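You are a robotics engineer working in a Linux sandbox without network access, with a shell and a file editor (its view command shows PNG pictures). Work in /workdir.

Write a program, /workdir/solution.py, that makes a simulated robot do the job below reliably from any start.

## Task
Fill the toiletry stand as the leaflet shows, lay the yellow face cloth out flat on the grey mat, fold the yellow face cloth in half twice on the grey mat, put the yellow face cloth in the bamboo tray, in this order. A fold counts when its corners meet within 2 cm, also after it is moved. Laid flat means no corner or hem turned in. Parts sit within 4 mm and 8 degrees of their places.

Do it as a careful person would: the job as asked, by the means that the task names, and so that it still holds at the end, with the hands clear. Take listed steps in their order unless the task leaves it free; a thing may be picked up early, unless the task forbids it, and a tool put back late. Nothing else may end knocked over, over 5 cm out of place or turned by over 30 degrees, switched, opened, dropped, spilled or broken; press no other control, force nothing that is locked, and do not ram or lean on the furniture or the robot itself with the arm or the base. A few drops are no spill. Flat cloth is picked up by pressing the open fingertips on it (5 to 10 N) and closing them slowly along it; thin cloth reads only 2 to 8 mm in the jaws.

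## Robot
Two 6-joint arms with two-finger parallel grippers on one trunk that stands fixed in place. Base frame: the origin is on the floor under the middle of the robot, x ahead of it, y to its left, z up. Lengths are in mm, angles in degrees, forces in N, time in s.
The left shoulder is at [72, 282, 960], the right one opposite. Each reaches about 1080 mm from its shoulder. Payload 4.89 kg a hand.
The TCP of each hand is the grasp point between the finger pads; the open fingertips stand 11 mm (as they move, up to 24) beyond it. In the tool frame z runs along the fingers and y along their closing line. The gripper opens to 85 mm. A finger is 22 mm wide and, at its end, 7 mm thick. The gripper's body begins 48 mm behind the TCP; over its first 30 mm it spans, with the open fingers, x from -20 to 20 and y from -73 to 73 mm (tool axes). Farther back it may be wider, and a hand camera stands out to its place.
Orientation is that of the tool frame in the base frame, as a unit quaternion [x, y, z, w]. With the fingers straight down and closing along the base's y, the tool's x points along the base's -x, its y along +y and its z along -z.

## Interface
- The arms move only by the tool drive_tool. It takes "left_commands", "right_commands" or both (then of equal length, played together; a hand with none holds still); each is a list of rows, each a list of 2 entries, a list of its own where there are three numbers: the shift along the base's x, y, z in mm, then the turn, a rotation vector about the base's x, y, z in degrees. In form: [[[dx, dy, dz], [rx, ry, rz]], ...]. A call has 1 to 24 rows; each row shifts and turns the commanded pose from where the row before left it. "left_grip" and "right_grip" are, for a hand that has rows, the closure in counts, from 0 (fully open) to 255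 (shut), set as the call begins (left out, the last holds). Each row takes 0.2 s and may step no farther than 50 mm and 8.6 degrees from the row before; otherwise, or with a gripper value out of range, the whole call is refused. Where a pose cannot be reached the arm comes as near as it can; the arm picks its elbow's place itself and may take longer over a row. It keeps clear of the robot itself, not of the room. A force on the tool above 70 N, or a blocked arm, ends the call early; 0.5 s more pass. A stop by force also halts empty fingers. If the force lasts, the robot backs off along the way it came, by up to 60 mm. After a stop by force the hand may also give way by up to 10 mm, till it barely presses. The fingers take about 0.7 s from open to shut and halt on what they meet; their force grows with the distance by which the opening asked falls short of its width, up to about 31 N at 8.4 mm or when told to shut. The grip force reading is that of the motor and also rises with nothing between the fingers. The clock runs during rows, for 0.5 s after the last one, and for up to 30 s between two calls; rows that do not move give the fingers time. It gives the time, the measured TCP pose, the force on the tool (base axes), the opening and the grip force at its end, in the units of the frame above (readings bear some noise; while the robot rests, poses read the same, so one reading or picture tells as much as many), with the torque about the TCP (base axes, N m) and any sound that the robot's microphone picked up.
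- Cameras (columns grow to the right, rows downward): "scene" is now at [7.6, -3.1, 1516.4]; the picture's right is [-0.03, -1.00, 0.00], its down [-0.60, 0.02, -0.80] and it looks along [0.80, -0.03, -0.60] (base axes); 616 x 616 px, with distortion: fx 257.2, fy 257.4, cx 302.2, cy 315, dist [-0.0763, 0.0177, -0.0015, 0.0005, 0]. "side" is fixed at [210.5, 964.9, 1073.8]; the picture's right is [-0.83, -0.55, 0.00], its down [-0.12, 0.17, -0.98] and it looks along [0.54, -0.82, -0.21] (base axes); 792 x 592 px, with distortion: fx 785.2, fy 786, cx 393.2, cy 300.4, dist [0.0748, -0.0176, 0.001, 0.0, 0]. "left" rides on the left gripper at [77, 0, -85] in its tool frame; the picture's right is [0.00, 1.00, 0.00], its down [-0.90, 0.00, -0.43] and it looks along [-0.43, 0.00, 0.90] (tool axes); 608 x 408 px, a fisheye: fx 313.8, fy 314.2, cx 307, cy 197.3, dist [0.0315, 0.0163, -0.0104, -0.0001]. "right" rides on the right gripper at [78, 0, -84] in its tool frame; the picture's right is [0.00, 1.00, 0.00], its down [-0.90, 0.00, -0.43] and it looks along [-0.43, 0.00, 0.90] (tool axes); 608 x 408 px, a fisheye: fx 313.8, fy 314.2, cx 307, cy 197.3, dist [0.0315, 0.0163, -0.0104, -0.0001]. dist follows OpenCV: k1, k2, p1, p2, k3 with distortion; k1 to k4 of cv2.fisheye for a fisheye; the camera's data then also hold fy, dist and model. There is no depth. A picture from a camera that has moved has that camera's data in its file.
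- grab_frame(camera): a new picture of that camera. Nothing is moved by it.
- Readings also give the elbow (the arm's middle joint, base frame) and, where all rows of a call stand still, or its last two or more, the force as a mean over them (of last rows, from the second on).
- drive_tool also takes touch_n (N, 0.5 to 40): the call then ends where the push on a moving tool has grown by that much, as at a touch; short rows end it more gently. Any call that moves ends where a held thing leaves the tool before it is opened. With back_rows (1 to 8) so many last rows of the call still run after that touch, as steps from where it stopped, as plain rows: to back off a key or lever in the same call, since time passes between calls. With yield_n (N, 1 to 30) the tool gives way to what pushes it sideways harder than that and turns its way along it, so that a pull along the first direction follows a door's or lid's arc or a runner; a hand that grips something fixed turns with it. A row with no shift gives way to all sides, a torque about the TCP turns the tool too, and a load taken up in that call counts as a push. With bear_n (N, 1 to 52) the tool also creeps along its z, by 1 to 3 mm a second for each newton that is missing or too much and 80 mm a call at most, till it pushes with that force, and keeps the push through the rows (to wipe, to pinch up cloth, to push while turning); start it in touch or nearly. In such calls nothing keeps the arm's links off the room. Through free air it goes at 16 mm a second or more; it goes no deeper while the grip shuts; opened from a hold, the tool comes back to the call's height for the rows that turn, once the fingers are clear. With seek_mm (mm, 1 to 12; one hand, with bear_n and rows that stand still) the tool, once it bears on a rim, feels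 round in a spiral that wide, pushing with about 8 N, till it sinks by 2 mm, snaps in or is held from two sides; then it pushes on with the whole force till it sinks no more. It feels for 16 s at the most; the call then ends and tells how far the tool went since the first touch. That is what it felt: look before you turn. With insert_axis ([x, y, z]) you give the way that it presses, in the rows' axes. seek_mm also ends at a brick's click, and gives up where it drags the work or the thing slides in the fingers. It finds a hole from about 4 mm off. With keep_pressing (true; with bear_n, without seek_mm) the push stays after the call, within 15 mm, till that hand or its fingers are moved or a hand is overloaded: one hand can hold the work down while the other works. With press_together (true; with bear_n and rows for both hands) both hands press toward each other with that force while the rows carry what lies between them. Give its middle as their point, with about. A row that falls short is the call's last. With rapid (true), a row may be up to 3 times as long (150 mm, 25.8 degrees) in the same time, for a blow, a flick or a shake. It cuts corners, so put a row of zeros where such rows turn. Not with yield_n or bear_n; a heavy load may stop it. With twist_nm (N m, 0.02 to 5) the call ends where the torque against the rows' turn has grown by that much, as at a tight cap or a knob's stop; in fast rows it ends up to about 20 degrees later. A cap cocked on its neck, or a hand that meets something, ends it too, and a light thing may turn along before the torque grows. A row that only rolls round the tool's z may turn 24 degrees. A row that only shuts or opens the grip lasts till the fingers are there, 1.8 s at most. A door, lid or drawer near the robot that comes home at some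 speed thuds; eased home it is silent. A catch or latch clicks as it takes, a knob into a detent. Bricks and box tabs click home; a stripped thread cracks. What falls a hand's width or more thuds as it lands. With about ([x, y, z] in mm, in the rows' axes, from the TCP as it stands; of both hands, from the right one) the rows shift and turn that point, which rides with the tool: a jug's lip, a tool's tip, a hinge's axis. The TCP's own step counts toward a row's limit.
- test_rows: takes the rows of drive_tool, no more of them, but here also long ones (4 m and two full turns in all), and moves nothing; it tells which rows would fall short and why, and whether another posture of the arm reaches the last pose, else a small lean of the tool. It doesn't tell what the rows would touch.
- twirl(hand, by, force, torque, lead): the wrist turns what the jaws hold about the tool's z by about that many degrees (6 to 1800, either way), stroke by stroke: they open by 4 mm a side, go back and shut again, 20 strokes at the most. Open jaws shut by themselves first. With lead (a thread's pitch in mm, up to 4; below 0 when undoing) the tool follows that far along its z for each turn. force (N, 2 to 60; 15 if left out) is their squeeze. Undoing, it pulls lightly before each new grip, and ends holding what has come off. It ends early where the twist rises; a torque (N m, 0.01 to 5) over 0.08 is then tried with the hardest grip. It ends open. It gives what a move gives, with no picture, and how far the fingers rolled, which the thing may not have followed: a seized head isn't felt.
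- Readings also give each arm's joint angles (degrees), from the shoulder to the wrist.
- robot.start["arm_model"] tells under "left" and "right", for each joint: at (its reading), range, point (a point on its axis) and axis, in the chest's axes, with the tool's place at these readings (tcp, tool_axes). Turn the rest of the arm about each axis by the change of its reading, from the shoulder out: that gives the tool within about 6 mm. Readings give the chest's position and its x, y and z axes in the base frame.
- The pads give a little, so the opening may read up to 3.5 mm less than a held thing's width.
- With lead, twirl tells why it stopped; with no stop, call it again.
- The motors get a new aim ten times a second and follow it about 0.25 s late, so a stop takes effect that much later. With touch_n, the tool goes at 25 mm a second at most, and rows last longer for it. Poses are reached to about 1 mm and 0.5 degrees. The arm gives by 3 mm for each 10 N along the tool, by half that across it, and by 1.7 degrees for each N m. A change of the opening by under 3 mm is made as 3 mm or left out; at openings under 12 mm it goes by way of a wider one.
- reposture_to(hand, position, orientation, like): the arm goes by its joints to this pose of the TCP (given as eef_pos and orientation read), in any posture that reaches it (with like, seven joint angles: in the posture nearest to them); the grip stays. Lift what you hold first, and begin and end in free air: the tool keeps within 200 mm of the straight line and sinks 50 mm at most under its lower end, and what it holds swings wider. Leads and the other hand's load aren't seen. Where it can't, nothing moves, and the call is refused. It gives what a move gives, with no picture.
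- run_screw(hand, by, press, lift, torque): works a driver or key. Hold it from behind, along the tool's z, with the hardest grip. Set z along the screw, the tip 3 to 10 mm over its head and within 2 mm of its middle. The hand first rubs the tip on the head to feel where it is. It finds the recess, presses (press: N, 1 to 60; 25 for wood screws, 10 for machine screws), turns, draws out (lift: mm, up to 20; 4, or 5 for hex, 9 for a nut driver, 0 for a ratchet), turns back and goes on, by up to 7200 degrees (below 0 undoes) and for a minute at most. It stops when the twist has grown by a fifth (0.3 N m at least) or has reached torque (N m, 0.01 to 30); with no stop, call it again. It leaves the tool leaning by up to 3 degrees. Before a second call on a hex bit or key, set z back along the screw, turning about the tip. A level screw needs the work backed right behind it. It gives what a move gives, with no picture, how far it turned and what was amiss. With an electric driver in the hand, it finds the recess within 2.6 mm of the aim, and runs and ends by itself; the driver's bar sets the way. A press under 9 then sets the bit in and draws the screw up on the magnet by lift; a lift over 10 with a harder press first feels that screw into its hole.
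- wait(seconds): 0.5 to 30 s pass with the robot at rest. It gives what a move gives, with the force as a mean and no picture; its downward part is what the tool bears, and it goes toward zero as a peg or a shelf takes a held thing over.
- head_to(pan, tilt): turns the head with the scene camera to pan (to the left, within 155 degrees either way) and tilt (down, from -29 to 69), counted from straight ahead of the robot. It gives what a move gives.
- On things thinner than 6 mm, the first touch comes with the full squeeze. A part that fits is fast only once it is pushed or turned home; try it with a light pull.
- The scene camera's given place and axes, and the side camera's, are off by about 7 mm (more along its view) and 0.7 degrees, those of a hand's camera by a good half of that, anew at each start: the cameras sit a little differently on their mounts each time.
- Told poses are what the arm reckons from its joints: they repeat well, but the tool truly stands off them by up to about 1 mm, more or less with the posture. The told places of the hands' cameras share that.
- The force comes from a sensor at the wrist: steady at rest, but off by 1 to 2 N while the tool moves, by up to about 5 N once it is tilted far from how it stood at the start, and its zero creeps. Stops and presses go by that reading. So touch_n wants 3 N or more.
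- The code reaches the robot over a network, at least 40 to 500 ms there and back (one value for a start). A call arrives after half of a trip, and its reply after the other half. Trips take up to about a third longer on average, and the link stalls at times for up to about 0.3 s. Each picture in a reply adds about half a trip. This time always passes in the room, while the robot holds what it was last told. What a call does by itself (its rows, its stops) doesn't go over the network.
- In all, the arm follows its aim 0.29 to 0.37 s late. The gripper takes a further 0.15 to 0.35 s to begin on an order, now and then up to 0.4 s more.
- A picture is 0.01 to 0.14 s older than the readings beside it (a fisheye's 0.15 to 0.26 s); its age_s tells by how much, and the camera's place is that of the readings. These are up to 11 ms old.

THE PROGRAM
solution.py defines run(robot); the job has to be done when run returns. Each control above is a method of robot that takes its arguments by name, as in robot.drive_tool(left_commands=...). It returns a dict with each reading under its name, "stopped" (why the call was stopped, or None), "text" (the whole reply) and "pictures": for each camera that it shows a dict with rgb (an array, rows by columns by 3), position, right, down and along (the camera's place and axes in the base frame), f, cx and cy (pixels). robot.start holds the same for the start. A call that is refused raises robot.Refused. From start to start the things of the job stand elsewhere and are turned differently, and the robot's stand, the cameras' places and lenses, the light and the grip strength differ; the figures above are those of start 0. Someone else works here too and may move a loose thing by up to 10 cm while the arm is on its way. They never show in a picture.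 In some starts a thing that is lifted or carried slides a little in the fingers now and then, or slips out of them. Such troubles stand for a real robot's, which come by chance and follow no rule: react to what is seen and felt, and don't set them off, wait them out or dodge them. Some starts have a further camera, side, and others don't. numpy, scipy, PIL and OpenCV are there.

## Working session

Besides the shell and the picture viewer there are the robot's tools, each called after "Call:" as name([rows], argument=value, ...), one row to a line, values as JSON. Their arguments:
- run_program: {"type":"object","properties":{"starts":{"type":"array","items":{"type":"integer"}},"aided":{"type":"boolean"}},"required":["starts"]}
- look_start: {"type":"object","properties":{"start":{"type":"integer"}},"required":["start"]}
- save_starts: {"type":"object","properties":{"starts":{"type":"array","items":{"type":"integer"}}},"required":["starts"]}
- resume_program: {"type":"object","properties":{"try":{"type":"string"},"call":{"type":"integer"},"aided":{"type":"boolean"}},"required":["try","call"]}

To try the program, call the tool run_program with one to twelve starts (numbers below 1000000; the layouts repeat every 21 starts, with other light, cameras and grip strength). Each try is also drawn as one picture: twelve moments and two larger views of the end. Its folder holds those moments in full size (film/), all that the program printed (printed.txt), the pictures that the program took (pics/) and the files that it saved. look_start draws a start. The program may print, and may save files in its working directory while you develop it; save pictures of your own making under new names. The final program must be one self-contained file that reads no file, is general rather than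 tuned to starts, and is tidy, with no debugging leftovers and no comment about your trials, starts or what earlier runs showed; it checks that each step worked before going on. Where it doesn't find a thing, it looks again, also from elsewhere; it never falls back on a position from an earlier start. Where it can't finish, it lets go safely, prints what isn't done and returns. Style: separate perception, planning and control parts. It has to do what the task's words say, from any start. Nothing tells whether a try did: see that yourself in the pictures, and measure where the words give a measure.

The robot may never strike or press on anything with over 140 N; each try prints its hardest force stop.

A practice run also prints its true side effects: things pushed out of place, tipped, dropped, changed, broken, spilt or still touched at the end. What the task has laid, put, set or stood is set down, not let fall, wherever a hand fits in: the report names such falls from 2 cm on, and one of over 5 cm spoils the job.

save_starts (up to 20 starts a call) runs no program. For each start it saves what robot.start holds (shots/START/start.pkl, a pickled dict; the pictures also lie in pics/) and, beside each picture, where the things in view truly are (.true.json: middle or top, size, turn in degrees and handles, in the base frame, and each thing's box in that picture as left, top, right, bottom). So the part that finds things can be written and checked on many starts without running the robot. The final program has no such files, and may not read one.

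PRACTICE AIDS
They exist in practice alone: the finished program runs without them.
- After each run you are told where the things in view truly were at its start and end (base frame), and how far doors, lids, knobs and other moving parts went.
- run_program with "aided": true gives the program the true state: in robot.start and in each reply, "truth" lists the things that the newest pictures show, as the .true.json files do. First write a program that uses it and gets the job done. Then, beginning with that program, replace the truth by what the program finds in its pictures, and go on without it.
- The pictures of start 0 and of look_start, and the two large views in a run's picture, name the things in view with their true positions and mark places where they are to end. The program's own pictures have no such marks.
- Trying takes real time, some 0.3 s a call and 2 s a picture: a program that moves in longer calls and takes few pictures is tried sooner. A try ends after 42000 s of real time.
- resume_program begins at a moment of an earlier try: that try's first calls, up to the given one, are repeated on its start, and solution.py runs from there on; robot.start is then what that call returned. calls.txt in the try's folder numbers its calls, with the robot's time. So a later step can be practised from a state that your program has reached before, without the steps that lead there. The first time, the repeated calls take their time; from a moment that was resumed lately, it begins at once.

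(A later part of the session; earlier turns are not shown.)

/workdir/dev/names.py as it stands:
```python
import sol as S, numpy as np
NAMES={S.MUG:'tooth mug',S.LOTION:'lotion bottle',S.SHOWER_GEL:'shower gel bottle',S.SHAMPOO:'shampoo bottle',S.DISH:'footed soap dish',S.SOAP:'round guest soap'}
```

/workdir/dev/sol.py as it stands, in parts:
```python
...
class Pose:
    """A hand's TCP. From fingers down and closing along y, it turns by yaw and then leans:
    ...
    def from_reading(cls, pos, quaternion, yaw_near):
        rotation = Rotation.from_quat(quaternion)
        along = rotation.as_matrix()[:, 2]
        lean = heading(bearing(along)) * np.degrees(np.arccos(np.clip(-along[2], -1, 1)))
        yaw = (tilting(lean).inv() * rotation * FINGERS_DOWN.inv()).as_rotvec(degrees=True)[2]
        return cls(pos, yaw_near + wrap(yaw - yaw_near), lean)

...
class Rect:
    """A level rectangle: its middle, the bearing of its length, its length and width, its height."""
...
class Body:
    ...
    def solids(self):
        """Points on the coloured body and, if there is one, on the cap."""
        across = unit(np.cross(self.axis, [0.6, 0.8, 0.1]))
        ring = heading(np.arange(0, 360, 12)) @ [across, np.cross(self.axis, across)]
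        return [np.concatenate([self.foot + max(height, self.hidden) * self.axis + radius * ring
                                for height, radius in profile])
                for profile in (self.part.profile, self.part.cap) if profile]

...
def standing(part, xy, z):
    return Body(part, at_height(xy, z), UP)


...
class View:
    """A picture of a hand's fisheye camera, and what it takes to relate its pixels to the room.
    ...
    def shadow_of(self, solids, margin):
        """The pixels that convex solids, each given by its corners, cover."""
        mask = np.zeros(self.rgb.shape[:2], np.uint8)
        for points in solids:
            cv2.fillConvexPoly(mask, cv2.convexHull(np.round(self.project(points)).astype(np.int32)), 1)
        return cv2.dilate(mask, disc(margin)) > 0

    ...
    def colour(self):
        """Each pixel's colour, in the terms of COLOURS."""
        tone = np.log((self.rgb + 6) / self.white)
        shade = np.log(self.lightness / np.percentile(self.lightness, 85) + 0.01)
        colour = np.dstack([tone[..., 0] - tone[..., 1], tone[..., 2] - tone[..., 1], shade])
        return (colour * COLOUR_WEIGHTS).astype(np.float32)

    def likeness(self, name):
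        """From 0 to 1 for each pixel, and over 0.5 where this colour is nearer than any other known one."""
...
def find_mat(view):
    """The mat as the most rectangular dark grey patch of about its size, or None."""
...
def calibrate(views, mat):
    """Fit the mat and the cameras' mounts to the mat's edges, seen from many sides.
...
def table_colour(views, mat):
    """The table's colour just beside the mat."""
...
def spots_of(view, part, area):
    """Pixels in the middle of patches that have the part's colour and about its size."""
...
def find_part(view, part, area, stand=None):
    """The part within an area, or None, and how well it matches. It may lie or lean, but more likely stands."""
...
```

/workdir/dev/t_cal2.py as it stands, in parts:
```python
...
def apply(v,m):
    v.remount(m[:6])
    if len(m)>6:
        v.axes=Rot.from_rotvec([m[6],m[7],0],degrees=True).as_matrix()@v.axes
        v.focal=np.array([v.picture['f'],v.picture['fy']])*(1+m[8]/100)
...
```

View /workdir/runs/080_start114/film.png

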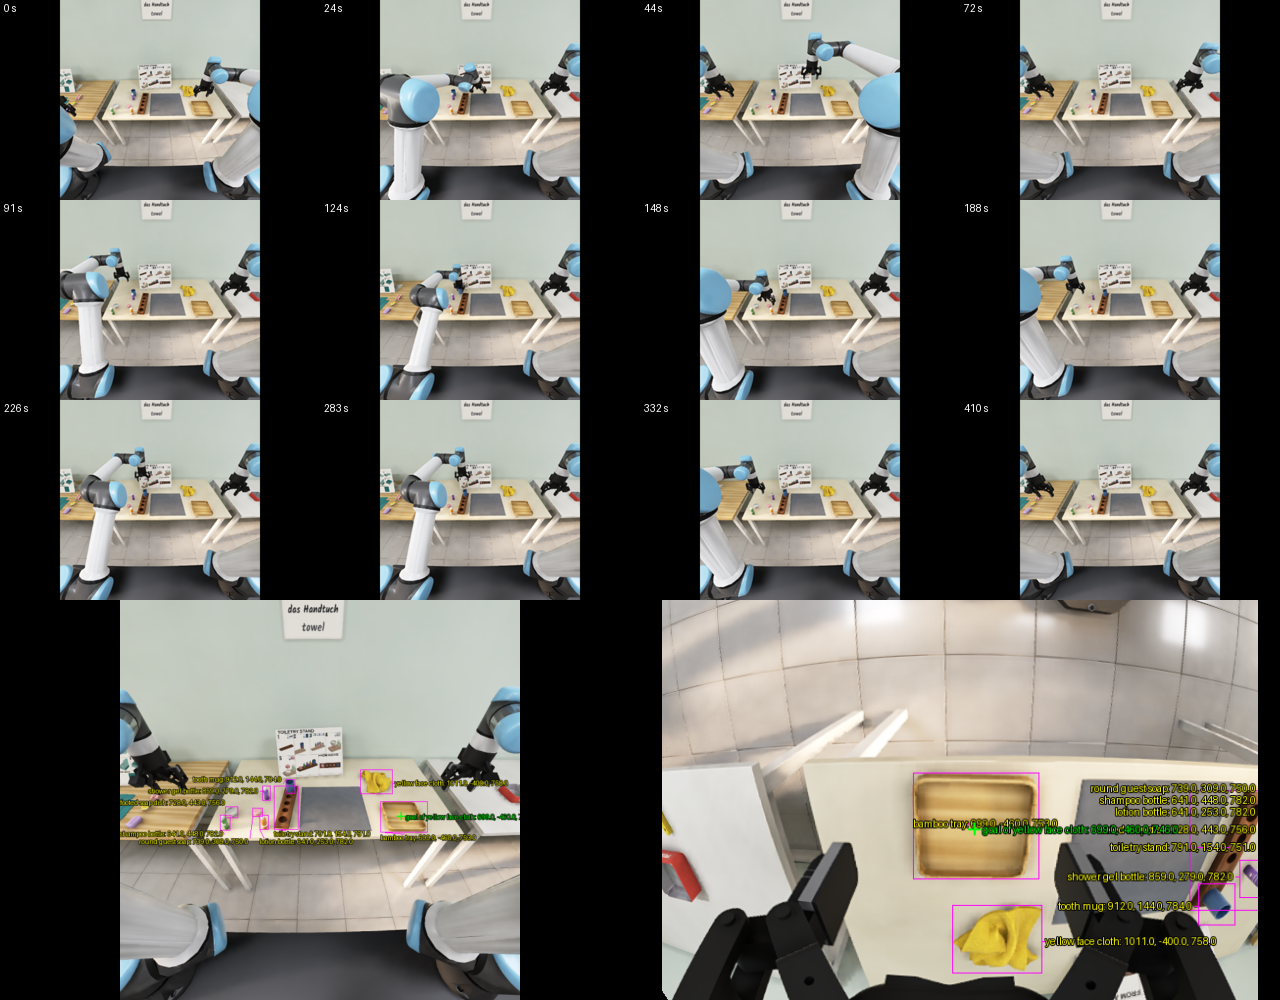

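```bash
cd /workdir/dev; cat mont.py; cat ../runs/080_start114/pics/087_left.json; python3 - <<'EOF'
from PIL import Image
d='/workdir/runs/080_start114/pics/'
n=[45,47,87,89,92,94]
W=Image.new('RGB',(608*2,408*3))
for i,k in enumerate(n): W.paste(Image.open(d+'%03d_left.png'%k),(608*(i%2),408*(i//2)))
W.save('/tmp/m.png')
EOF
```

```text
import sys,cv2,numpy as np
def mont(fs,cols,scale=1.0,out='/tmp/m.png'):
    ims=[cv2.imread(f) if isinstance(f,str) else f for f in fs]
    h=max(i.shape[0] for i in ims);w=max(i.shape[1] for i in ims)
    ims=[np.pad(i,((0,h-i.shape[0]),(0,w-i.shape[1]),(0,0))) for i in ims]
    while len(ims)%cols: ims.append(ims[0]*0)
    m=np.vstack([np.hstack(ims[i:i+cols]) for i in range(0,len(ims),cols)])
    if scale!=1: m=cv2.resize(m,None,fx=scale,fy=scale,interpolation=cv2.INTER_CUBIC if scale>1 else cv2.INTER_AREA)
    cv2.imwrite(out,m)
if __name__=='__main__':
    mont(sys.argv[3:],int(sys.argv[1]),float(sys.argv[2]))
{"position": [575.2, 291.3, 984.3], "right": [0.5132, 0.8582, -0.0009], "down": [0.7751, -0.463, 0.43], "along": [0.3687, -0.2214, -0.9028], "f": 313.8, "cx": 307.0, "cy": 197.3, "fy": 314.2, "dist": [0.0315, 0.0163, -0.0104, -0.0001], "model": "fisheye", "age_s": 0.195}
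```

View /tmp/m.png

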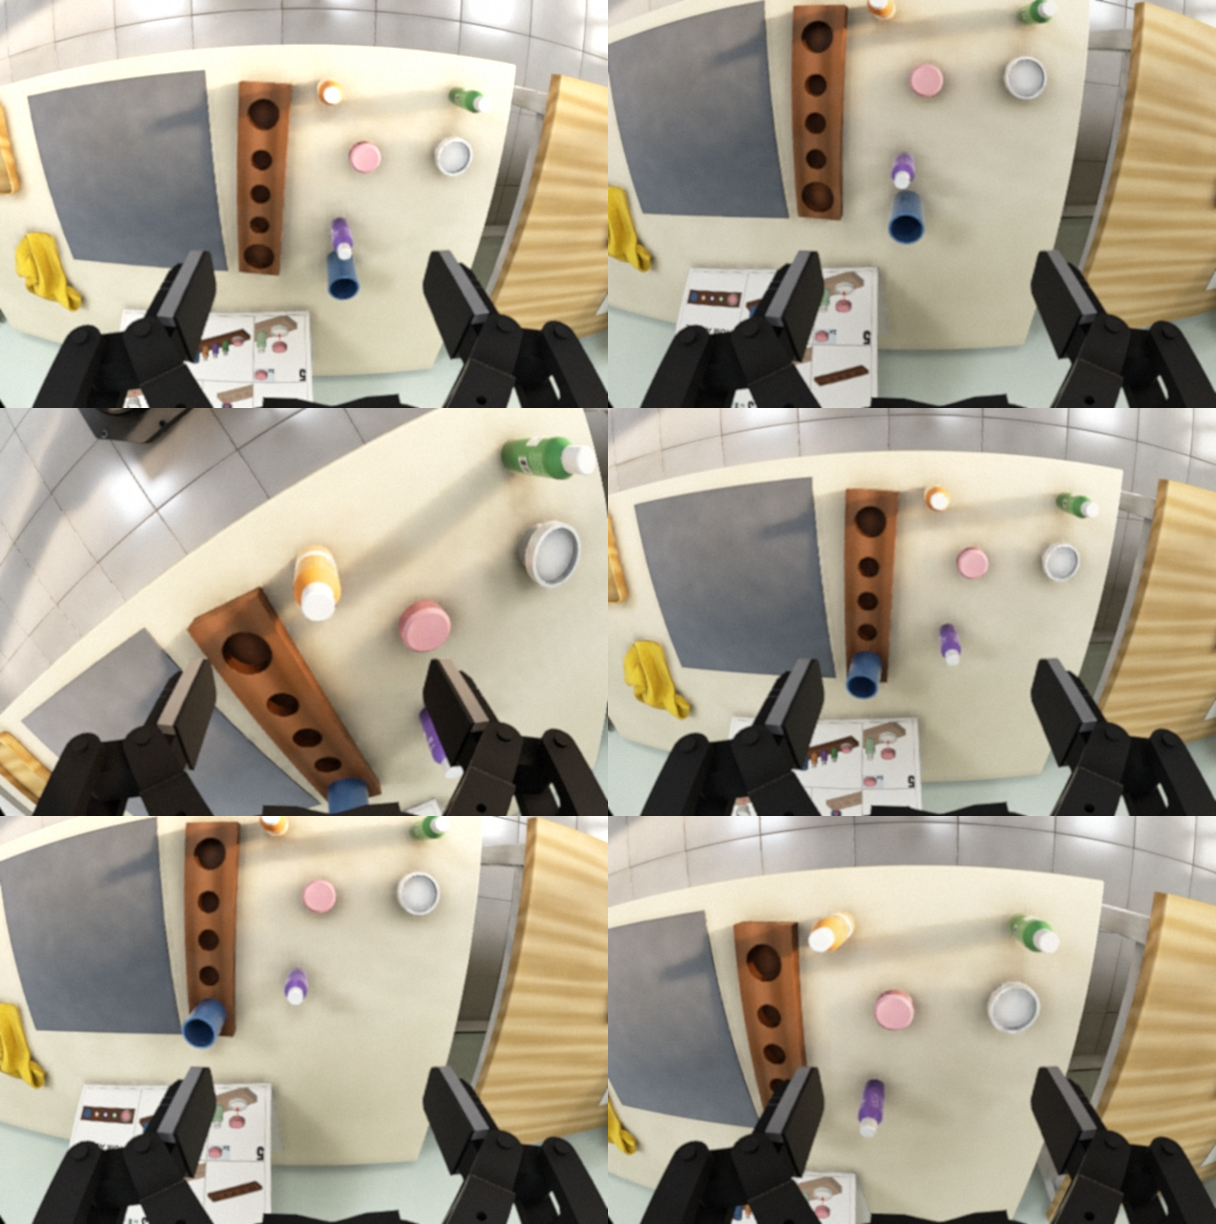

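```bash
cd /workdir/dev; cat src/20_view.py src/22_parts.py
```

```text
# ======================================================================================================
# Perception
# ======================================================================================================

MOUNT_SPREAD = np.array([10, 10, 10, 1, 1, 1, 0.5, 0.5])


class View:
    """A picture of a hand's fisheye camera, and what it takes to relate its pixels to the room.

    mount corrects the camera's told place and axes: three shifts and three turns in its own axes, then the
    arm's tilt about the base's x and y. white is the table's colour as this camera sees it, and mat is the
    grey mat once that is found."""

    def __init__(self, picture, hand_pose, opening, mount, white, mat):
        self.picture, self.hand_pose, self.opening = picture, hand_pose, opening
        self.white, self.mat = white, mat
        self.rgb = cv2.GaussianBlur(picture["rgb"].astype(np.float32), (0, 0), 0.7)
        self.focal = np.array([picture["f"], picture["fy"]])
        self.centre = np.array([picture["cx"], picture["cy"]])
        self._likenesses = {}
        self.remount(mount)

    def remount(self, mount):
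        told = Rotation.from_matrix(np.transpose([self.picture[axis] for axis in ("right", "down", "along")]))
        self.origin = self.picture["position"] + told.apply(mount[:3])
        turn, tilt = Rotation.from_rotvec([mount[3:6], [*mount[6:], 0]], degrees=True)
        self.axes = (tilt * told * turn).as_matrix()

    def _distortion(self, angle):
        return np.polyval([*self.picture["dist"][3::-1], 1], angle * angle)

    def project(self, points):
        local = (np.asarray(points, float) - self.origin) @ self.axes
        angle = np.minimum(np.arctan2(norm(local[..., :2], axis=-1), local[..., 2]), 1.4)
        return self.centre + self.focal * unit(local[..., :2]) * (angle * self._distortion(angle))[..., None]

    def rays(self, pixels):
        offset = (np.asarray(pixels, float) - self.centre) / self.focal
        angle = radius = norm(offset, axis=-1)
        for _ in range(6):
            angle = radius / self._distortion(angle)
        return at_height(unit(offset) * np.sin(angle)[..., None], np.cos(angle)) @ self.axes.T

    def to_plane(self, pixels, z):
        rays = self.rays(pixels)
        return self.origin[:2] + rays[..., :2] * ((z - self.origin[2]) / np.minimum(rays[..., 2], -0.05))[..., None]

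    def sample(self, image, points):
        return pick(image, self.project(points))

    def scale_at(self, point):
        """Pixels to the millimetre at a point."""
        return self.focal[0] / norm(point - self.origin)

    def shadow_of(self, solids, margin):
        """The pixels that convex solids, each given by its corners, cover."""
        mask = np.zeros(self.rgb.shape[:2], np.uint8)
        for points in solids:
            cv2.fillConvexPoly(mask, cv2.convexHull(np.round(self.project(points)).astype(np.int32)), 1)
        return cv2.dilate(mask, disc(margin)) > 0

    @cached_property
    def clear(self):
        """1 where the picture shows the room, 0 where the hand is in the way."""
        half, tip = self.opening / 2, tip_length(self.opening)
        boxes = [((-12, 12), (half, half + 8), (tip - 40, tip)),
                 ((-13, 13), (half + 3, half + 15), (tip - 58, tip - 24)),
                 ((-18, 18), (min(half, 20) + 10, half * 0.4 + 56), (-80, tip - 53)),
                 ((-20, 20), (0, 40), (-90, -56))]
        solids = [self.hand_pose.to_base(np.array(list(product(*box))) * [1, side, 1])
                  for box in boxes for side in (1, -1)]
        clear = ~self.shadow_of(solids, 5)
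        clear[:2] = clear[-2:] = clear[:, :2] = clear[:, -2:] = False
        return clear.astype(np.float32)

    @cached_property
    def lightness(self):
        return self.rgb.mean(-1)

    @cached_property
    def colour(self):
        """Each pixel's colour, in the terms of COLOURS."""
        tone = np.log((self.rgb + 6) / self.white)
        shade = np.log(self.lightness / np.percentile(self.lightness, 85) + 0.01)
        colour = np.dstack([tone[..., 0] - tone[..., 1], tone[..., 2] - tone[..., 1], shade])
        return (colour * COLOUR_WEIGHTS).astype(np.float32)

    def likeness(self, name):
        """From 0 to 1 for each pixel, and over 0.5 where this colour is nearer than any other known one."""
        if name not in self._likenesses:
            likeness = np.ones_like(self.lightness)
            for other, rival in COLOURS.items():
                if other != name:
                    apart = np.subtract(COLOURS[name], rival) * COLOUR_WEIGHTS
                    toward = (apart / (apart @ apart)).astype(np.float32)
                    nearness = self.colour @ toward - np.float32(rival * COLOUR_WEIGHTS @ toward)
                    if (name, other) == ("white", "mat"):  # off the mat, that grey is white in the shade
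                        nearness[~self.shadow_of([at_height(self.mat.rim(8, 1.0)[0], self.mat.z)], 2)] = 1
                    likeness = np.minimum(likeness, nearness)
            self._likenesses[name] = np.maximum(likeness, 0)
        return self._likenesses[name]

    @cached_property
    def yellowness(self):
        red, green, blue = np.moveaxis(self.rgb, -1, 0)
        return (np.minimum(red, green) - blue) / (np.maximum(red, green) + 10)

    def clear_of(self, bodies):
        return self.clear * ~self.shadow_of([solid for body in bodies for solid in body.solids], 3)

    def level_edges(self, image, clear, points, normals, z, reach):
        """edges_between, across edges that lie in a level plane."""
        starts, ends = (self.project(at_height(points + way * reach * normals, z)) for way in (-1, 1))
        return edges_between(image, clear, starts, ends)


class Plan:
    """A square piece of a level plane as a view shows it: an image whose columns run along x, rows along y."""

    def __init__(self, view, centre, half, z, pitch=1.0):
        self.view, self.pitch, self.corner = view, pitch, np.asarray(centre, float)[:2] - half
        run = np.arange(0, 2 * half, pitch)
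        self.points = np.dstack(np.meshgrid(run, run)) + self.corner
        self.pixels = view.project(at_height(self.points, z)).astype(np.float32)

    def of(self, image):
        return cv2.remap(np.asarray(image, np.float32), self.pixels, None, cv2.INTER_LINEAR)

    def outlines(self, mask):
        """The outlines of the mask's patches, counter-clockwise, the largest first."""
        found, _ = cv2.findContours(mask.astype(np.uint8), cv2.RETR_EXTERNAL, cv2.CHAIN_APPROX_NONE)
        found = [c if cv2.contourArea(c, True) > 0 else c[::-1] for c in found]
        return [c[:, 0] * self.pitch + self.corner for c in sorted(found, key=cv2.contourArea, reverse=True)]


def pick(image, pixels):
    return map_coordinates(image, [pixels[..., 1], pixels[..., 0]], order=1, cval=0.0, output=np.float32)


def edges_between(image, clear, starts, ends):
    """The pixel on each line from start to end where the image falls most steeply (an RGB image: where its
    colour changes most), and the size of that step: NaN where the place is hidden."""
    run = np.linspace(0, 1, 33)
    probes = starts[:, None] + run[:, None] * (ends - starts)[:, None]
    layers = np.array([pick(layer, probes) for layer in np.moveaxis(np.atleast_3d(image), -1, 0)])
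    slopes = np.gradient(gaussian_filter1d(layers, 1.0, axis=2), axis=2)
    if len(layers) == 1:
        step = np.maximum(-slopes[0], 0)
    else:
        red, green, blue = slopes / (layers.mean(2, keepdims=True) + 6)
        step = norm(np.dstack([red - green, blue - green, (red + green + blue) / 3]) * COLOUR_WEIGHTS, axis=2)
    step *= np.abs(np.arange(len(run)) - step.argmax(1)[:, None]) <= 8
    weight = np.maximum(step - 0.5 * step.max(1, keepdims=True), 0) + 1e-9
    share = weight @ run / weight.sum(1)
    size = np.where(pick(clear, probes).min(1) > 0.5, step.sum(1) * (np.abs(share - 0.5) < 0.43), np.nan)
    return starts + share[:, None] * (ends - starts), size


def hull_of(points):
    """The corners of the convex hull, and the outward normal of the side that begins at each."""
    corners = points[cv2.convexHull(points.astype(np.float32), returnPoints=False)[:, 0]]
    return corners, -left_of(unit(np.roll(corners, -1, 0) - corners))


def along_hull(points, count):
    """Evenly spaced points on the convex hull, and the outward normals there."""
    corners, normals = hull_of(points)
    sides = np.roll(corners, -1, 0) - corners
    ends = np.cumsum(norm(sides, axis=1))
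    run = (np.arange(count) + 0.5) / count * ends[-1]
    side = np.searchsorted(ends, run)
    return corners[side] + sides[side] - unit(sides[side]) * (ends[side] - run)[:, None], normals[side]


def beyond_hull(points, probes):
    """How far the probes lie outside the points' convex hull; negative inside."""
    corners, normals = hull_of(points)
    return (probes @ normals.T - (corners * normals).sum(1)).max(1)


def disc(radius):
    return cv2.getStructuringElement(cv2.MORPH_ELLIPSE, (2 * radius + 1, 2 * radius + 1))


def opened(mask, radius):
    return cv2.morphologyEx(mask.astype(np.uint8), cv2.MORPH_OPEN, disc(radius))


def area_of(outline):
    return cv2.contourArea(np.asarray(outline, np.float32))


# ------------------------------------------------------------------------------------------------------
# The mat, which also serves to calibrate the cameras
# ------------------------------------------------------------------------------------------------------

def find_mat(view):
    """The mat as the most rectangular dark grey patch of about its size, or None."""
    z = USUAL_TABLE_HEIGHT + MAT_THICKNESS
    plan = Plan(view, view.to_plane(view.centre, z), 600, z, pitch=3.0)
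    lightness, usable = plan.of(view.lightness), (plan.of(view.clear) > 0.5) & (plan.of(view.yellowness) < 0.12)
    bright = np.percentile(view.lightness, 90)
    best, best_fill = None, 0.9
    for level in np.arange(0.4, 0.85, 0.05):
        for outline in plan.outlines(opened(usable & (lightness < level * bright), 2))[:5]:
            rect = enclosing_rect(outline, z)
            if 290 < rect.size.min() and rect.size.max() < 430 and area_of(outline) / rect.size.prod() > best_fill:
                best, best_fill = rect, area_of(outline) / rect.size.prod()
    return best


def calibrate(views, mat):
    """Fit the mat and the cameras' mounts to the mat's edges, seen from many sides.
    views holds a list of views for each hand. Gives the mat and the mounts."""
    def unpack(values):
        return Rect(values[:2], values[2], values[3:5], values[5]), dict(zip(HANDS, np.split(values[6:], 2)))

    def misfit(values, seen):
        rect, mounts = unpack(values)
        errors = [mount / MOUNT_SPREAD for mount in mounts.values()]
        for hand, view, pixels in seen:
            view.remount(mounts[hand])
            errors.append(rect.outside_by(view.to_plane(pixels, rect.z)) * 300 / (view.origin[2] - rect.z))
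        return np.concatenate(errors)

    values = np.concatenate([mat.centre, [mat.yaw], mat.size, [mat.z], np.zeros(2 * len(MOUNT_SPREAD))])
    for reach in (18, 8, 4, 4):
        mat, mounts = unpack(values)
        seen = []
        for hand in HANDS:
            for view in views[hand]:
                view.remount(mounts[hand])
                pixels, fall = view.level_edges(-view.lightness, view.clear, *mat.rim(30), mat.z, reach)
                seen.append((hand, view, pixels[fall > 20]))
        values = least_squares(misfit, values, args=(seen,), loss="cauchy", f_scale=reach / 8, x_scale="jac").x
    return unpack(values)


def table_colour(views, mat):
    """The table's colour just beside the mat."""
    points, normals = mat.rim(30)
    points = at_height(points + 12 * normals, mat.z - MAT_THICKNESS)
    colours = np.concatenate([
        np.stack([view.sample(view.rgb[..., i], points) for i in range(3)], -1)[view.sample(view.clear, points) > 0.5]
        for view in views]) + 6
    return np.median(colours / colours[:, 1:2], axis=0)


@dataclass(frozen=True)
class Edge:
    """The table's near edge: a point on it, and the direction from there into the table."""
    point: np.ndarray
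    inward: np.ndarray

    def overhang(self, points):
        return (self.point - np.asarray(points, float)[..., :2]) @ self.inward


def find_table_edge(views, mat):
    """The line in front of the mat along which the table's colour ends."""
    z, points = mat.z - MAT_THICKNESS, []
    run = np.arange(6.0, 150.0)
    probes = mat.to_base(np.dstack(np.meshgrid(-mat.size[0] / 2 - run, np.linspace(-0.5, 0.5, 25) * mat.size[1])))
    for view in views:
        colours = np.stack([view.sample(layer, at_height(probes, z)) for layer in np.moveaxis(view.colour, -1, 0)], -1)
        change = norm(gaussian_filter1d(colours, 1.0, axis=1) - colours[:, :4].mean(1, keepdims=True), axis=2)
        ends = np.arange(len(probes)), (change > 0.06).argmax(1)
        visible = np.minimum.accumulate(view.sample(view.clear, at_height(probes, z)), axis=1) > 0.5
        points.extend(probes[ends][visible[ends] & (ends[1] > 0)])
    if len(points) < len(probes):
        raise Trouble("the table's edge is not to be seen")
    local = mat.to_local(points)
    line = least_squares(lambda line: np.polyval(line, local[:, 1]) - local[:, 0], [0, np.median(local[:, 0])],
                         loss="cauchy", f_scale=1.5).x
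    return Edge(mat.to_base([line[1], 0]), unit([1, -line[0]]) @ mat.axes)


# ------------------------------------------------------------------------------------------------------
# The parts, the stand and the tray
# ------------------------------------------------------------------------------------------------------

UPRIGHT, UPSIDE_DOWN = 8.0, 160.0   # the most that an upright part seems to lean, and the least for an upturned one
WEAKEST_EDGE, GOOD_FIT = 0.05, 0.6
FAIR_MATCH, GOOD_MATCH, SURE_MATCH = 0.3, 0.5, 0.75


def silhouette_edges(view, clear, body, reach):
    """For each solid of the body: the edges near its silhouette, as edges_between gives them."""
    silhouettes, edges = [view.project(solid) for solid in body.solids], []
    reach = reach * view.scale_at(body.middle)
    image = view.likeness(SOAP.colour) if body.part is SOAP else view.rgb  # a dark gap rings the soap in its dish
    for i, silhouette in enumerate(silhouettes):
        rim, normals = along_hull(silhouette, 32 if i else 64)
        for in_front in silhouettes[i + 1:]:
            visible = beyond_hull(in_front, rim) > reach / 2
            rim, normals = rim[visible], normals[visible]
        edges.append(edges_between(image, clear, rim - normals * reach, rim + normals * reach))
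    return edges


def match(view, clear, body):
    """From 0 to 1: how well the picture agrees with the body, in its outline and in its colour."""
    scale, shares = view.scale_at(body.middle), []
    for solid, (pixels, steps) in zip(body.solids, silhouette_edges(view, clear, body, max(2.2, 4 / scale))):
        agreeing = (np.abs(beyond_hull(view.project(solid), pixels)) < 1.2 + 0.5 * scale) & (steps > WEAKEST_EDGE)
        shares.append(agreeing.sum() / max(np.isfinite(steps).sum(), 0.4 * len(steps), 1))
    coloured = (view.likeness(body.part.colour) > 0.5) & (clear > 0.5)
    inside = view.shadow_of(body.solids[:1], 0) & ~view.shadow_of(body.solids[1:], 0) & (clear > 0.5)
    around = view.shadow_of(body.solids, int(8 * scale) + 2) & ~view.shadow_of(body.solids, int(1.5 * scale) + 1)
    filled = (coloured & inside).sum() / max(inside.sum(), 1)
    spilt = (coloured & around).sum() / max(around.sum(), 1)
    return float(np.mean(shares) * min(1.0, filled / 0.25) * (1 - spilt))


def fit_body(view, clear, body, shifts, turns=(), reaches=(6, 4, 2.5)):
    """Move a body till its silhouette lies on the picture's edges.
    shifts are vectors and turns are rotation vectors, each as long as that motion is likely to be."""
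    shifts, turns = np.reshape(shifts, (-1, 3)), np.reshape(turns, (-1, 3))
    scale, solids = view.scale_at(body.middle), [solid - body.middle for solid in body.solids]

    def motion(values):
        turn = Rotation.from_rotvec(values[len(shifts):] @ turns, degrees=True)
        return body.middle + values[:len(shifts)] @ shifts, turn

    def moved(values):
        place, turn = motion(values)
        return replace(body, foot=place + turn.apply(body.foot - body.middle), axis=turn.apply(body.axis))

    def misfit(values, seen):
        place, turn = motion(values)
        return np.concatenate([beyond_hull(view.project(place + turn.apply(solid)), pixels) / scale
                               for solid, pixels in zip(solids, seen)] + [0.4 * values])

    values = np.zeros(len(shifts) + len(turns))
    for reach in reaches:
        seen = [pixels[step > WEAKEST_EDGE] for pixels, step in silhouette_edges(view, clear, moved(values), reach)]
        values = least_squares(misfit, values, args=(seen,), loss="cauchy", f_scale=reach / 5, ftol=1e-3).x
    return moved(values)


def spots_of(view, part, area):
    """Pixels in the middle of patches that have the part's colour and about its size."""
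    z = area.z + part.profile[-1][0] * 0.75
    plan = Plan(view, area.centre, area.size.max() / 2, z, pitch=3.0)
    patch = plan.of(view.likeness(part.colour) * view.clear > 0.5)
    score = cv2.GaussianBlur(patch, (0, 0), part.radius / 6) - cv2.GaussianBlur(patch, (0, 0), part.radius / 1.5)
    peaks = (score > 0.15) & (score == cv2.dilate(score, disc(6))) & (area.outside_by(plan.points) < 0)
    return plan.pixels[peaks][np.argsort(-score[peaks])][:6]


def guesses_at(view, part, spot, z):
    """The part on a level surface behind a pixel: upright, on its side along the patch of its colour, or upturned."""
    body_height = part.profile[-1][0]
    for share in (0.75, 0.55, 0.95):
        yield standing(part, view.to_plane(spot, z + body_height * share), z)
    plan = Plan(view, view.to_plane(spot, z + part.radius), body_height, z + part.radius)
    patch = plan.points[plan.of(view.likeness(part.colour) * view.clear) > 0.5]
    if part.height > 2 * part.radius and len(patch) > 10:
        middle, direction = line_through(patch)
        for axis in at_height([direction, -direction], 0):
            yield Body(part, at_height(middle, z + part.radius) - axis * body_height / 2, axis)
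    if part is DISH:
        yield Body(part, at_height(view.to_plane(spot, z + body_height / 2), z + body_height), -UP)


def guesses_on(view, part, spot, stand):
    """The part in a hole of the stand or on top of it, if the pixel shows a place there."""
    for hole in STAND_PARTS if part is not SOAP else [SOAP]:
        body = seated(part, stand).moved(at_height((hole.hole - part.hole) * stand.axes[0], 0))
        if norm(view.project(body.middle) - spot) < 30 * view.scale_at(body.middle):
            yield body
    yield from (body for body in guesses_at(view, part, spot, stand.z) if stand.outside_by(body.middle) < 5)


def fit_resting(view, clear, body):
    """fit_body, by the motions that leave the body resting on a level surface."""
    return fit_body(view, clear, body, 10 * np.eye(3)[:2], 20 * UP if body.tilt > 45 else ())


def find_part(view, part, area, stand=None):
    """The part within an area, or None, and how well it matches. It may lie or lean, but more likely stands."""
    def rated(body):
        return body, match(view, view.clear, body) - 0.1 * (body.tilt > UPRIGHT)

    found = [(None, 0.0)]
    for spot in spots_of(view, part, area):
        guesses = chain(guesses_at(view, part, spot, area.z), guesses_on(view, part, spot, stand) if stand else ())
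        found += [rated(fit_resting(view, view.clear, guess)) for guess in guesses]
        if max(quality for _, quality in found) > SURE_MATCH:
            break
    body, quality = max(found, key=lambda option: option[1])
    if body and quality < SURE_MATCH:
        leaning, better = rated(fit_body(view, view.clear, body, 10 * np.eye(3), 20 * np.eye(3), reaches=(9, 6, 4, 2.5)))
        if better > quality + 0.1 and leaning.axis @ body.axis < np.cos(np.radians(UPRIGHT)):
            body, quality = leaning, better
    return (body if quality > GOOD_MATCH else None), quality


def find_again(view, body, others=()):
    """The body once more, near where it is thought to rest, or None."""
    clear, away = view.clear_of(others), at_height(unit(body.foot[:2] - view.origin[:2]), 0)
    fits = [fit_resting(view, clear, body.moved(shift * away)) for shift in (0, -5, 5)]
    found = max(fits, key=lambda fit: match(view, clear, fit))
    return found if match(view, clear, found) > GOOD_MATCH else None


def find_in_hand(view, body):
    """The held body, at another place only if it clearly is not where it was thought to be; or None."""
    slides = sorted(np.arange(-6, body.part.height - body.part.tip_height, 6), key=abs)
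    fits = [fit_body(view, view.clear, body.moved(-slide * UP), np.diag([0.5, 0.5, 8]), reaches=(4, 2.5))
            for slide in slides]
    matches = [match(view, view.clear, fit) - 0.05 * (norm(fit.foot - body.foot) > 4) for fit in fits]
    found = fits[int(np.argmax(matches))]
    if max(matches) < GOOD_MATCH:
        return None
    return found if norm(found.foot - body.foot) > 4 else body


def find_seated(view, part, stand, others=()):
    """The part if it sits in its place in the stand, else None."""
    clear, place = view.clear_of(others), seated(part, stand)
    found = fit_body(view, clear, place, 3 * np.eye(3)[:2], reaches=(3.5, 2.5))
    least_match, farthest = (FAIR_MATCH, 4.0) if part is SOAP else (GOOD_MATCH, 2.5)
    return found if match(view, clear, found) > least_match and norm(found.foot - place.foot) < farthest else None


def box_points(rect, height):
    """Points on the top and bottom rims of a box whose top is the rectangle."""
    rim = rect.rim(2, share=1.0)[0]
    return np.concatenate([at_height(rim, rect.z), at_height(rim, rect.z - height)])


def fit_box(view, likeness, clear, rect, height, holes=(), focus=None, reaches=(9, 5, 3)):
    """Move a box on the table till its outline lies on the edges of its colour and its holes, given as
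    (place along it, radius), lie on dark discs. What is near the focus counts most.
    Gives the box and the share of the visible edges that agree with it."""
    darkness, arc = -np.log(view.lightness + 6), np.arange(-110, 111, 7.5)
    near_rims = [heading(arc + bearing(view.origin[:2] - rect.to_base([place, 0]))) for place, _ in holes]

    def outline(box):
        return view.to_plane(view.project(box_points(box, height)), box.z)

    def misfit(values, rim, discs):
        box = replace(rect, centre=values[:2], yaw=values[2])
        errors = [beyond_hull(outline(box), rim) - values[3]]
        errors += [norm(box.to_local(disc) - [place, 0], axis=1) - radius - values[4]
                   for disc, (place, radius) in zip(discs, holes)]
        return np.concatenate(errors)

    def weighted(values, rim, discs):
        points = np.concatenate([rim, *discs])
        weight = 1 if focus is None else 0.3 + np.exp(-(norm(points - focus, axis=1) / 60) ** 2)
        drift = values - [*rect.centre, rect.yaw, 0, 0]
        return np.concatenate([misfit(values, rim, discs) * weight, drift * [0.02, 0.02, 0.05, 1, 1]])

    values, box = np.array([*rect.centre, rect.yaw, 0, 0]), rect
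    for reach in reaches:
        edges = [view.level_edges(likeness, clear, *along_hull(outline(box), 120), box.z, reach)]
        edges += [view.level_edges(darkness, clear, box.to_base([place, 0]) + radius * ring, ring, box.z, reach)
                  for (place, radius), ring in zip(holes, near_rims)]
        rim, *discs = [view.to_plane(pixels[fall > 0.15], box.z) for pixels, fall in edges]
        values = least_squares(weighted, values, args=(rim, discs), loss="cauchy", f_scale=reach / 6).x
        box = replace(rect, centre=values[:2], yaw=values[2])
    visible = sum(np.isfinite(fall).sum() for _, fall in edges)
    return box, float((np.abs(misfit(values, rim, discs)) < 1.5).sum() / max(visible, 50))


def fit_stand(view, stand, filled, bodies, focus=None):
    """The stand near where it is thought to be, and how well it fits. filled are the parts that are in it."""
    holes = [(part.hole, part.profile[0][1] + 1.2) for part in STAND_PARTS if part not in filled]
    clear = view.clear_of(list(bodies) + [seated(part, stand) for part in filled])
    return fit_box(view, view.likeness("walnut"), clear, stand, STAND_HEIGHT, holes, focus)


def boxes_of(view, likeness, area, size, height):
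    """Rough places of boxes of this size and colour, with their length along their first axis."""
    plan = Plan(view, area.centre, area.size.max() / 2, area.z + height, pitch=2.0)
    patches = cv2.morphologyEx(opened(plan.of(likeness * view.clear) > 0.5, 1), cv2.MORPH_CLOSE, disc(3))
    for outline in plan.outlines(patches)[:4]:
        rect = enclosing_rect(outline, area.z + height)
        if rect.size[1] > 1.3 * rect.size[0]:
            rect = enclosing_rect(outline, rect.z, 90)
        if np.all(np.abs(rect.size - size - 8) < 28):
            yield replace(rect, size=size)


def find_stand(view, area, filled):
    """The stand, with its first axis toward the mug's hole, or None."""
    best, best_fit = None, 0.55
    wood = np.max([view.likeness(name) for name in ["walnut"] + [part.colour for part in filled if part.cap]], axis=0)
    for rect in boxes_of(view, wood, area, STAND_SIZE, STAND_HEIGHT):
        for turn in (0, 180):
            stand, _ = fit_stand(view, replace(rect, yaw=rect.yaw + turn), filled, ())
            stand, fit = fit_stand(view, stand, filled, ())
            fit += 0.05 * sum(find_seated(view, part, stand) is not None for part in filled)
            if fit > best_fit:
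                best, best_fit = stand, fit
    return best


def find_tray(view, area):
    """The tray's rim, or None."""
    wood = np.max([view.likeness(name) for name in ("bamboo", "walnut", "orange")], axis=0)
    wood *= view.yellowness < CLOTH_YELLOWNESS
    for rect in boxes_of(view, wood, area, TRAY_SIZE, TRAY_HEIGHT):
        tray, fit = fit_box(view, wood, view.clear, rect, TRAY_HEIGHT)
        if fit > 0.4:
            return tray
    return None
```

```bash
cd /workdir/dev; cat pv.py; cat > pj.py <<'EOF'
"""views from a run's pics/*.json (no spy log)"""
import json,glob,numpy as np,cv2
from scipy.spatial.transform import Rotation
def load(f,S,opening=85.,mount=np.zeros(8),white=np.ones(3),mat=None):
    p=json.load(open(f[:-4]+'.json')); p['rgb']=cv2.imread(f)[...,::-1]
    for k in('position','right','down','along'): p[k]=np.array(p[k])
    cam=np.array([[0,1,0],[-.903,0,-.43],[-.43,0,.903]]).T
    R=Rotation.from_matrix(np.transpose([p['right'],p['down'],p['along']])@np.linalg.inv(cam))
    pos=p['position']-R.apply([77,0,-85])
    v=S.View(p,S.Pose.from_reading(pos,R.as_quat(),0),opening,mount,white,mat); v.file=f; return v
def calib(d,S):
    L=[f for f in sorted(glob.glob(d+'/pics/*_left.png'),key=lambda f:int(f.split('/')[-1].split('_')[0]))][1:]
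    R=[f for f in sorted(glob.glob(d+'/pics/*_right.png'),key=lambda f:int(f.split('/')[-1].split('_')[0]))][1:]
    i=0
    while (mat:=S.find_mat(load(L[i],S))) is None: i+=1
    V={'left':[load(f,S) for f in L[i+1:i+7]],'right':[load(f,S) for f in R[:6]]}
    mat,mount=S.calibrate(V,mat); white={h:S.table_colour(V[h],mat) for h in V}
    return mat,mount,white,L[i+7:],R[6:]
EOF
python3 - <<'EOF'
import sol as S,pj,numpy as np
np.set_printoptions(precision=2,suppress=True,linewidth=160)
mat,mount,white,L,R=pj.calib('/workdir/runs/080_start114',S)
print(mat,white)
true=S.standing(S.LOTION,[641,253],740)
for f in L[:2]+L[11:20]:
    v=pj.load(f,S,85,mount['left'],white['left'],mat)
    area=S.Rect(np.array([641.,253]),0.,np.array([270.,270]),740.)
    b,q=S.find_part(v,S.LOTION,area)
    ins=v.shadow_of(true.solids[:1],0)&~v.shadow_of(true.solids[1:],2)&(v.clear>.5)
    if ins.sum()==0: print(f[-12:],'out'); continue
    print(f[-12:],b and b.foot,round(q,2),len(S.spots_of(v,S.LOTION,area)),'rgb',np.median(v.rgb[ins],0),'col',np.median(v.colour[ins],0)/S.COLOUR_WEIGHTS,{n:round(float((v.likeness(n)[ins]>.5).mean()),2) for n in ('orange','bamboo','walnut','table')})
EOF
```

```text
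"""pv.py cols scale first pattern... : raw pictures"""
import sys,cv2,glob,pickle
from mont import mont
ims=[]
for pat in sys.argv[4:]:
  for f in sorted(glob.glob('/workdir/runs/'+pat))[int(sys.argv[3]):]:
    d=pickle.load(open(f,'rb')); im=cv2.cvtColor(d['picture']['rgb'],cv2.COLOR_RGB2BGR).copy(); cv2.putText(im,f[14:-4].replace('start',''),(5,20),0,.7,(0,0,255),2); ims.append(im)
mont(ims,int(sys.argv[1]),float(sys.argv[2]))
Rect(centre=array([ 785.18, -100.42]), yaw=np.float64(0.13596760209956682), size=array([348.21, 358.26]), z=np.float64(742.6284444421518)) {'left': array([1.04, 1.  , 0.9 ], dtype=float32), 'right': array([1.03, 1.  , 0.93], dtype=float32)}
045_left.png None 0.0 0 rgb [247.71 207.89 148.66] col [ 0.14 -0.2  -0.12] {'orange': 0.1, 'bamboo': 0.34, 'walnut': 0.15, 'table': 0.41}
047_left.png None 0.23 2 rgb [224.86 175.3  111.33] col [ 0.18 -0.26 -0.14] {'orange': 0.23, 'bamboo': 0.45, 'walnut': 0.1, 'table': 0.22}
076_left.png out
084_left.png out
087_left.png None 0.38 5 rgb [248.56 212.48 149.5 ] col [ 0.09 -0.26 -0.09] {'orange': 0.16, 'bamboo': 0.49, 'walnut': 0.02, 'table': 0.32}
089_left.png None 0.0 0 rgb [225.22 192.74 140.79] col [ 0.14 -0.19 -0.09] {'orange': 0.09, 'bamboo': 0.37, 'walnut': 0.13, 'table': 0.41}
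092_left.png None 0.21 3 rgb [240.35 186.35 118.21] col [ 0.18 -0.28 -0.16] {'orange': 0.25, 'bamboo': 0.45, 'walnut': 0.09, 'table': 0.21}
094_left.png None 0.21 4 rgb [246.83 220.11 156.29] col [ 0.07 -0.2   0.01] {'orange': 0.04, 'bamboo': 0.51, 'walnut': 0.0, 'table': 0.45}
097_left.png out
099_left.png out
101_left.png [641.33 251.79 740.  ] 0.89 1 rgb [221.54 152.33  96.52] col [ 0.28 -0.33 -0.41] {'orange': 0.3, 'bamboo': 0.32, 'walnut': 0.15, 'table': 0.23}
```

```bash
cd /workdir; ls shots | sort -n | tr '\n' ' '; ls shots/5 shots/5/pics; python3 -c "
import json;print(json.load(open('shots/5/pics/000_scene.true.json')))" | cut -c1-1500; cat dev/t_parts.py; cat dev/bench.py; df -h /workdir | tail -1; ls runs | cut -c1-3 | sort -u | tr '\n' ' '; for r in 070 071 073 079 080; do echo $r $(ls runs/${r}_*/pics/*.png | wc -l); done
```

```text
0 1 2 3 4 5 6 7 8 9 10 11 12 13 14 15 16 17 18 19 20 21 22 23 24 25 26 27 28 29 30 31 32 33 34 35 36 37 38 39 shots/5:
pics
start.pkl

shots/5/pics:
000_left.json
000_left.png
000_left.true.json
000_right.json
000_right.png
000_right.true.json
000_scene.json
000_scene.png
000_scene.true.json
000_side.json
000_side.png
000_side.true.json
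{'time_s': 0.0, 'things': [{'name': 'toiletry stand', 'centre': [798.0, 211.0, 751.0], 'size': [72.0, 318.0, 22.0], 'yaw': -89.0, 'tilt': 0, 'foot_top_z': [740.0, 762.0], 'box': [243, 333, 275, 391]}, {'name': 'footed soap dish', 'centre': [642.0, 312.0, 756.0], 'size': [58.0, 58.0, 33.0], 'yaw': -130.0, 'tilt': 0, 'foot_top_z': [740.0, 773.0], 'box': [217, 377, 234, 394]}, {'name': 'shampoo bottle', 'centre': [808.0, 333.0, 782.0], 'size': [30.0, 30.0, 85.0], 'yaw': 121.0, 'tilt': 0, 'foot_top_z': [740.0, 825.0], 'box': [228, 342, 235, 354]}, {'name': 'shower gel bottle', 'centre': [888.0, 358.0, 782.0], 'size': [30.0, 30.0, 85.0], 'yaw': -159.0, 'tilt': 0, 'foot_top_z': [740.0, 825.0], 'box': [227, 329, 235, 346]}, {'name': 'lotion bottle', 'centre': [759.0, 449.0, 782.0], 'size': [30.0, 30.0, 85.0], 'yaw': -153.0, 'tilt': 0, 'foot_top_z': [740.0, 825.0], 'box': [195, 348, 206, 367]}, {'name': 'tooth mug', 'centre': [738.0, 301.0, 777.0], 'size': [51.0, 51.0, 75.0], 'yaw': -23.0, 'tilt': 0, 'foot_top_z': [740.0, 815.0], 'box': [227, 352, 243, 375]}, {'name': 'round guest soap', 'centre': [690.0, 407.0, 750.0], 'size': [45.0, 45.0, 21.0], 'yaw': -71.0, 'tilt': 0, 'foot_top_z': [740.0, 761.0], 'box': [200, 371, 213, 381]}, {'name': 'yellow face cloth', 'centre': [1001.0, -354.0, 757.0], 'corners': [[898.0, -370.0, 747.0], [1060.0, -431.0, 743.0], [1098.0, -294.0, 745.0], [920.0, -240.0, 747.0]], 'top_z': 790.0, 'own_corners': [[1084.0, -278.0, 743.0], [1029.0, -418.0, 743.0],
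M=[]
def miss(*a): M.append(' '.join(str(x).replace('021_start','').replace('.pkl','') for x in a))
import glob,cv2,sol as S,spy,numpy as np,sys,time
from names import *
from collections import defaultdict
E=defaultdict(list); t0=time.time()
for run in sorted(glob.glob('/workdir/runs/021_start*')):
    fs=sorted(glob.glob(run+'/v*.pkl')); V=[spy.load(f,S) for f in fs]
    m=V[13].known['grey mat']['top']; area=S.Rect(np.array([850,m[1]+200]),0,np.array([700,1000]),740)
    for v in V[13:15]:
        for p,n in NAMES.items():
            b,q=S.find_part(v,p,area)
            if b is None: miss('',v.file[14:],p.name,n in v.truth)
            elif S.norm((b.middle-v.known[n]['centre'])[:2])>5: miss('off',v.file[14:],p.name,b.middle.round(),v.known[n]['centre'],round(q,2))
    V=V[17:]
    for k,p in enumerate(S.LEAFLET_ORDER):
        g=V[8*k:8*k+8]; n=NAMES[p]; filled=S.LEAFLET_ORDER[:k]
        c=np.array(g[1].known[n]['centre'][:2]); b=S.find_again(g[1],S.standing(p,c+1,740)); key='bottle' if p.cap else p.colour
        if b is None: miss('again',g[1].file[14:]); continue
        e0=S.heading(g[1].hand_pose.yaw)@(b.middle-g[1].known[n]['centre'])[:2]
        for i in (3,4,5):
            b1=b.carried(g[2].hand_pose,g[i].hand_pose); b2=S.find_in_hand(g[i],b1)
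            if b2 is None: miss(' hand',g[i].file[14:],p.name); continue
            E['hand '+key].append(np.r_[b2.middle-g[i].known[n]['centre'],S.match(g[i],g[i].clear,b2)])
            if i>3:
                t=g[i].known['toiletry stand']; st0=S.Rect(np.array(t['centre'][:2]),t['yaw']+90,S.STAND_SIZE,762); tg=st0.to_base([p.hole,0])
                st,q=S.fit_stand(g[i],S.replace(st0,centre=st0.centre+[3,-3]),filled,[b2],tg)
                E[f'diff{i} '+key].append(np.r_[st.to_base([p.hole,0])-tg-(b2.middle-g[i].known[n]['centre'])[:2],q])
        t=g[7].known['toiletry stand']; st0=S.Rect(np.array(t['centre'][:2]),t['yaw']+90,S.STAND_SIZE,762)
        b=S.find_seated(g[7],p,st0)
        if b is None: miss(' done',g[7].file[14:],p.name)
        else: E['done '+key].append(np.r_[b.middle-g[7].known[n]['centre'],S.match(g[7],g[7].clear,b)])
np.set_printoptions(precision=1)
print(len(M),*M[:25],sep='\n')
for k,e in sorted(E.items()): e=np.array(e); print(f'{k[:16]:16}',len(e),e.mean(0),'sd',e.std(0),'mx',np.abs(e).max(0), 'min %.2f'%e[:,-1].min())
print(time.time()-t0)
import sol as S,spy,numpy as np,glob,pickle,os
from dataclasses import replace
NAMES={'mug':'tooth mug','lotion bottle':'lotion bottle','shower gel bottle':'shower gel bottle','shampoo bottle':'shampoo bottle','soap dish':'footed soap dish','soap':'round guest soap'}
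def cases(kind,runs=('022','048'),parts=None):
    for r in runs:
        for f in sorted(glob.glob(f'/workdir/runs/{r}_*/v*_{kind}.pkl')):
            v=spy.load(f,S); best=None
            B={p:S.standing(p,v.truth[NAMES[p.name]]['centre'][:2],v.truth[NAMES[p.name]]['foot_top_z'][0]) for p in S.LEAFLET_ORDER if NAMES[p.name] in v.truth and v.truth[NAMES[p.name]]['tilt']<3}
            if not B: continue
            p=min(B,key=lambda p:np.linalg.norm(B[p].foot[:2]-v.hand_pose.pos[:2])-(5 if p is S.SOAP else 0))
            if np.linalg.norm(B[p].foot[:2]-v.hand_pose.pos[:2])>15 or (parts and p not in parts): continue
            yield v,B[p],[b for q,b in B.items() if q is not p]
/dev/vda        252G  8.1G   74G  10% /
003 004 005 006 007 008 009 010 011 012 013 014 015 016 017 018 019 020 021 022 023 024 025 026 027 028 029 030 031 032 033 034 035 036 037 038 039 040 041 042 043 044 045 046 047 048 049 050 051 052 053 054 055 056 057 058 059 060 061 062 063 064 065 066 067 068 069 070 071 072 073 074 075 076 077 078 079 080 070 0
071 0
073 0
079 0
080 1247ls: cannot access 'runs/070_*/pics/*.png': No such file or directory
ls: cannot access 'runs/071_*/pics/*.png': No such file or directory
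ls: cannot access 'runs/073_*/pics/*.png': No such file or directory
ls: cannot access 'runs/079_*/pics/*.png': No such file or directory
```

```bash
cd /workdir; for r in $(ls runs | cut -c1-3 | sort -u); do n=$(find runs/${r}_* -name 'v*.pkl' | wc -l); [ $n -gt 0 ] && echo -n "$r:$n "; done; echo; cat dev/names.py
```

```text
007:24 008:29 009:6 010:3 011:2 012:1 013:1 014:1 015:1 016:1 017:1 018:1 019:3 020:3 021:520 022:433 023:145 024:1 025:1 026:1 027:145 028:6 029:2 030:2 031:2 032:3 033:8 034:8 035:4 036:4 037:4 038:3 039:3 040:3 041:4 042:2 043:2 044:8 045:8 046:3 047:3 048:706 049:406 050:5 051:2084 052:1385 053:2 054:8 055:2 056:2 057:10 058:2 059:2 060:2 061:2 062:2 063:2 064:2 065:2 066:2 067:2 068:2 069:2 070:1154 071:1081 072:6 
import sol as S, numpy as np
NAMES={S.MUG:'tooth mug',S.LOTION:'lotion bottle',S.SHOWER_GEL:'shower gel bottle',S.SHAMPOO:'shampoo bottle',S.DISH:'footed soap dish',S.SOAP:'round guest soap'}
```

Call:
save_starts(starts=[1000,1001,1002,1003,1004,1005,1006,1007,1008,1009,1010,1011,1012,1013,1014,1015,1016,1017,1018,1019])

```text
shots/1000: start.pkl, pics/000_scene.true.json, pics/000_right.true.json, pics/000_left.true.json, pics/000_side.true.json
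shots/1001: start.pkl, pics/000_scene.true.json, pics/000_right.true.json, pics/000_left.true.json, pics/000_side.true.json
shots/1002: start.pkl, pics/000_scene.true.json, pics/000_right.true.json, pics/000_left.true.json, pics/000_side.true.json
shots/1003: start.pkl, pics/000_scene.true.json, pics/000_right.true.json, pics/000_left.true.json, pics/000_side.true.json
shots/1004: start.pkl, pics/000_scene.true.json, pics/000_right.true.json, pics/000_left.true.json, pics/000_side.true.json
shots/1005: start.pkl, pics/000_scene.true.json, pics/000_right.true.json, pics/000_left.true.json, pics/000_side.true.json
shots/1006: start.pkl, pics/000_scene.true.json, pics/000_right.true.json, pics/000_left.true.json, pics/000_side.true.json
shots/1007: start.pkl, pics/000_scene.true.json, pics/000_right.true.json, pics/000_left.true.json, pics/000_side.true.json
shots/1008: start.pkl, pics/000_scene.true.json, pics/000_right.true.json, pics/000_left.true.json, pics/000_side.true.json
shots/1009: start.pkl, pics/000_scene.true.json, pics/000_right.true.json, pics/000_left.true.json, pics/000_side.true.json
shots/1010: start.pkl, pics/000_scene.true.json, pics/000_right.true.json, pics/000_left.true.json, pics/000_side.true.json
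shots/1011: start.pkl, pics/000_scene.true.json, pics/000_right.true.json, pics/000_left.true.json, pics/000_side.true.json
shots/1012: start.pkl, pics/000_scene.true.json, pics/000_right.true.json, pics/000_left.true.json, pics/000_side.true.json
shots/1013: start.pkl, pics/000_scene.true.json, pics/000_right.true.json, pics/000_left.true.json, pics/000_side.true.json
shots/1014: start.pkl, pics/000_scene.true.json, pics/000_right.true.json, pics/000_left.true.json, pics/000_side.true.json
shots/1015: start.pkl, pics/000_scene.true.json, pics/000_right.true.json, pics/000_left.true.json, pics/000_side.true.json
shots/1016: start.pkl, pics/000_scene.true.json, pics/000_right.true.json, pics/000_left.true.json, pics/000_side.true.json
shots/1017: start.pkl, pics/000_scene.true.json, pics/000_right.true.json, pics/000_left.true.json, pics/000_side.true.json
shots/1018: start.pkl, pics/000_scene.true.json, pics/000_right.true.json, pics/000_left.true.json, pics/000_side.true.json
shots/1019: start.pkl, pics/000_scene.true.json, pics/000_right.true.json, pics/000_left.true.json, pics/000_side.true.json
```

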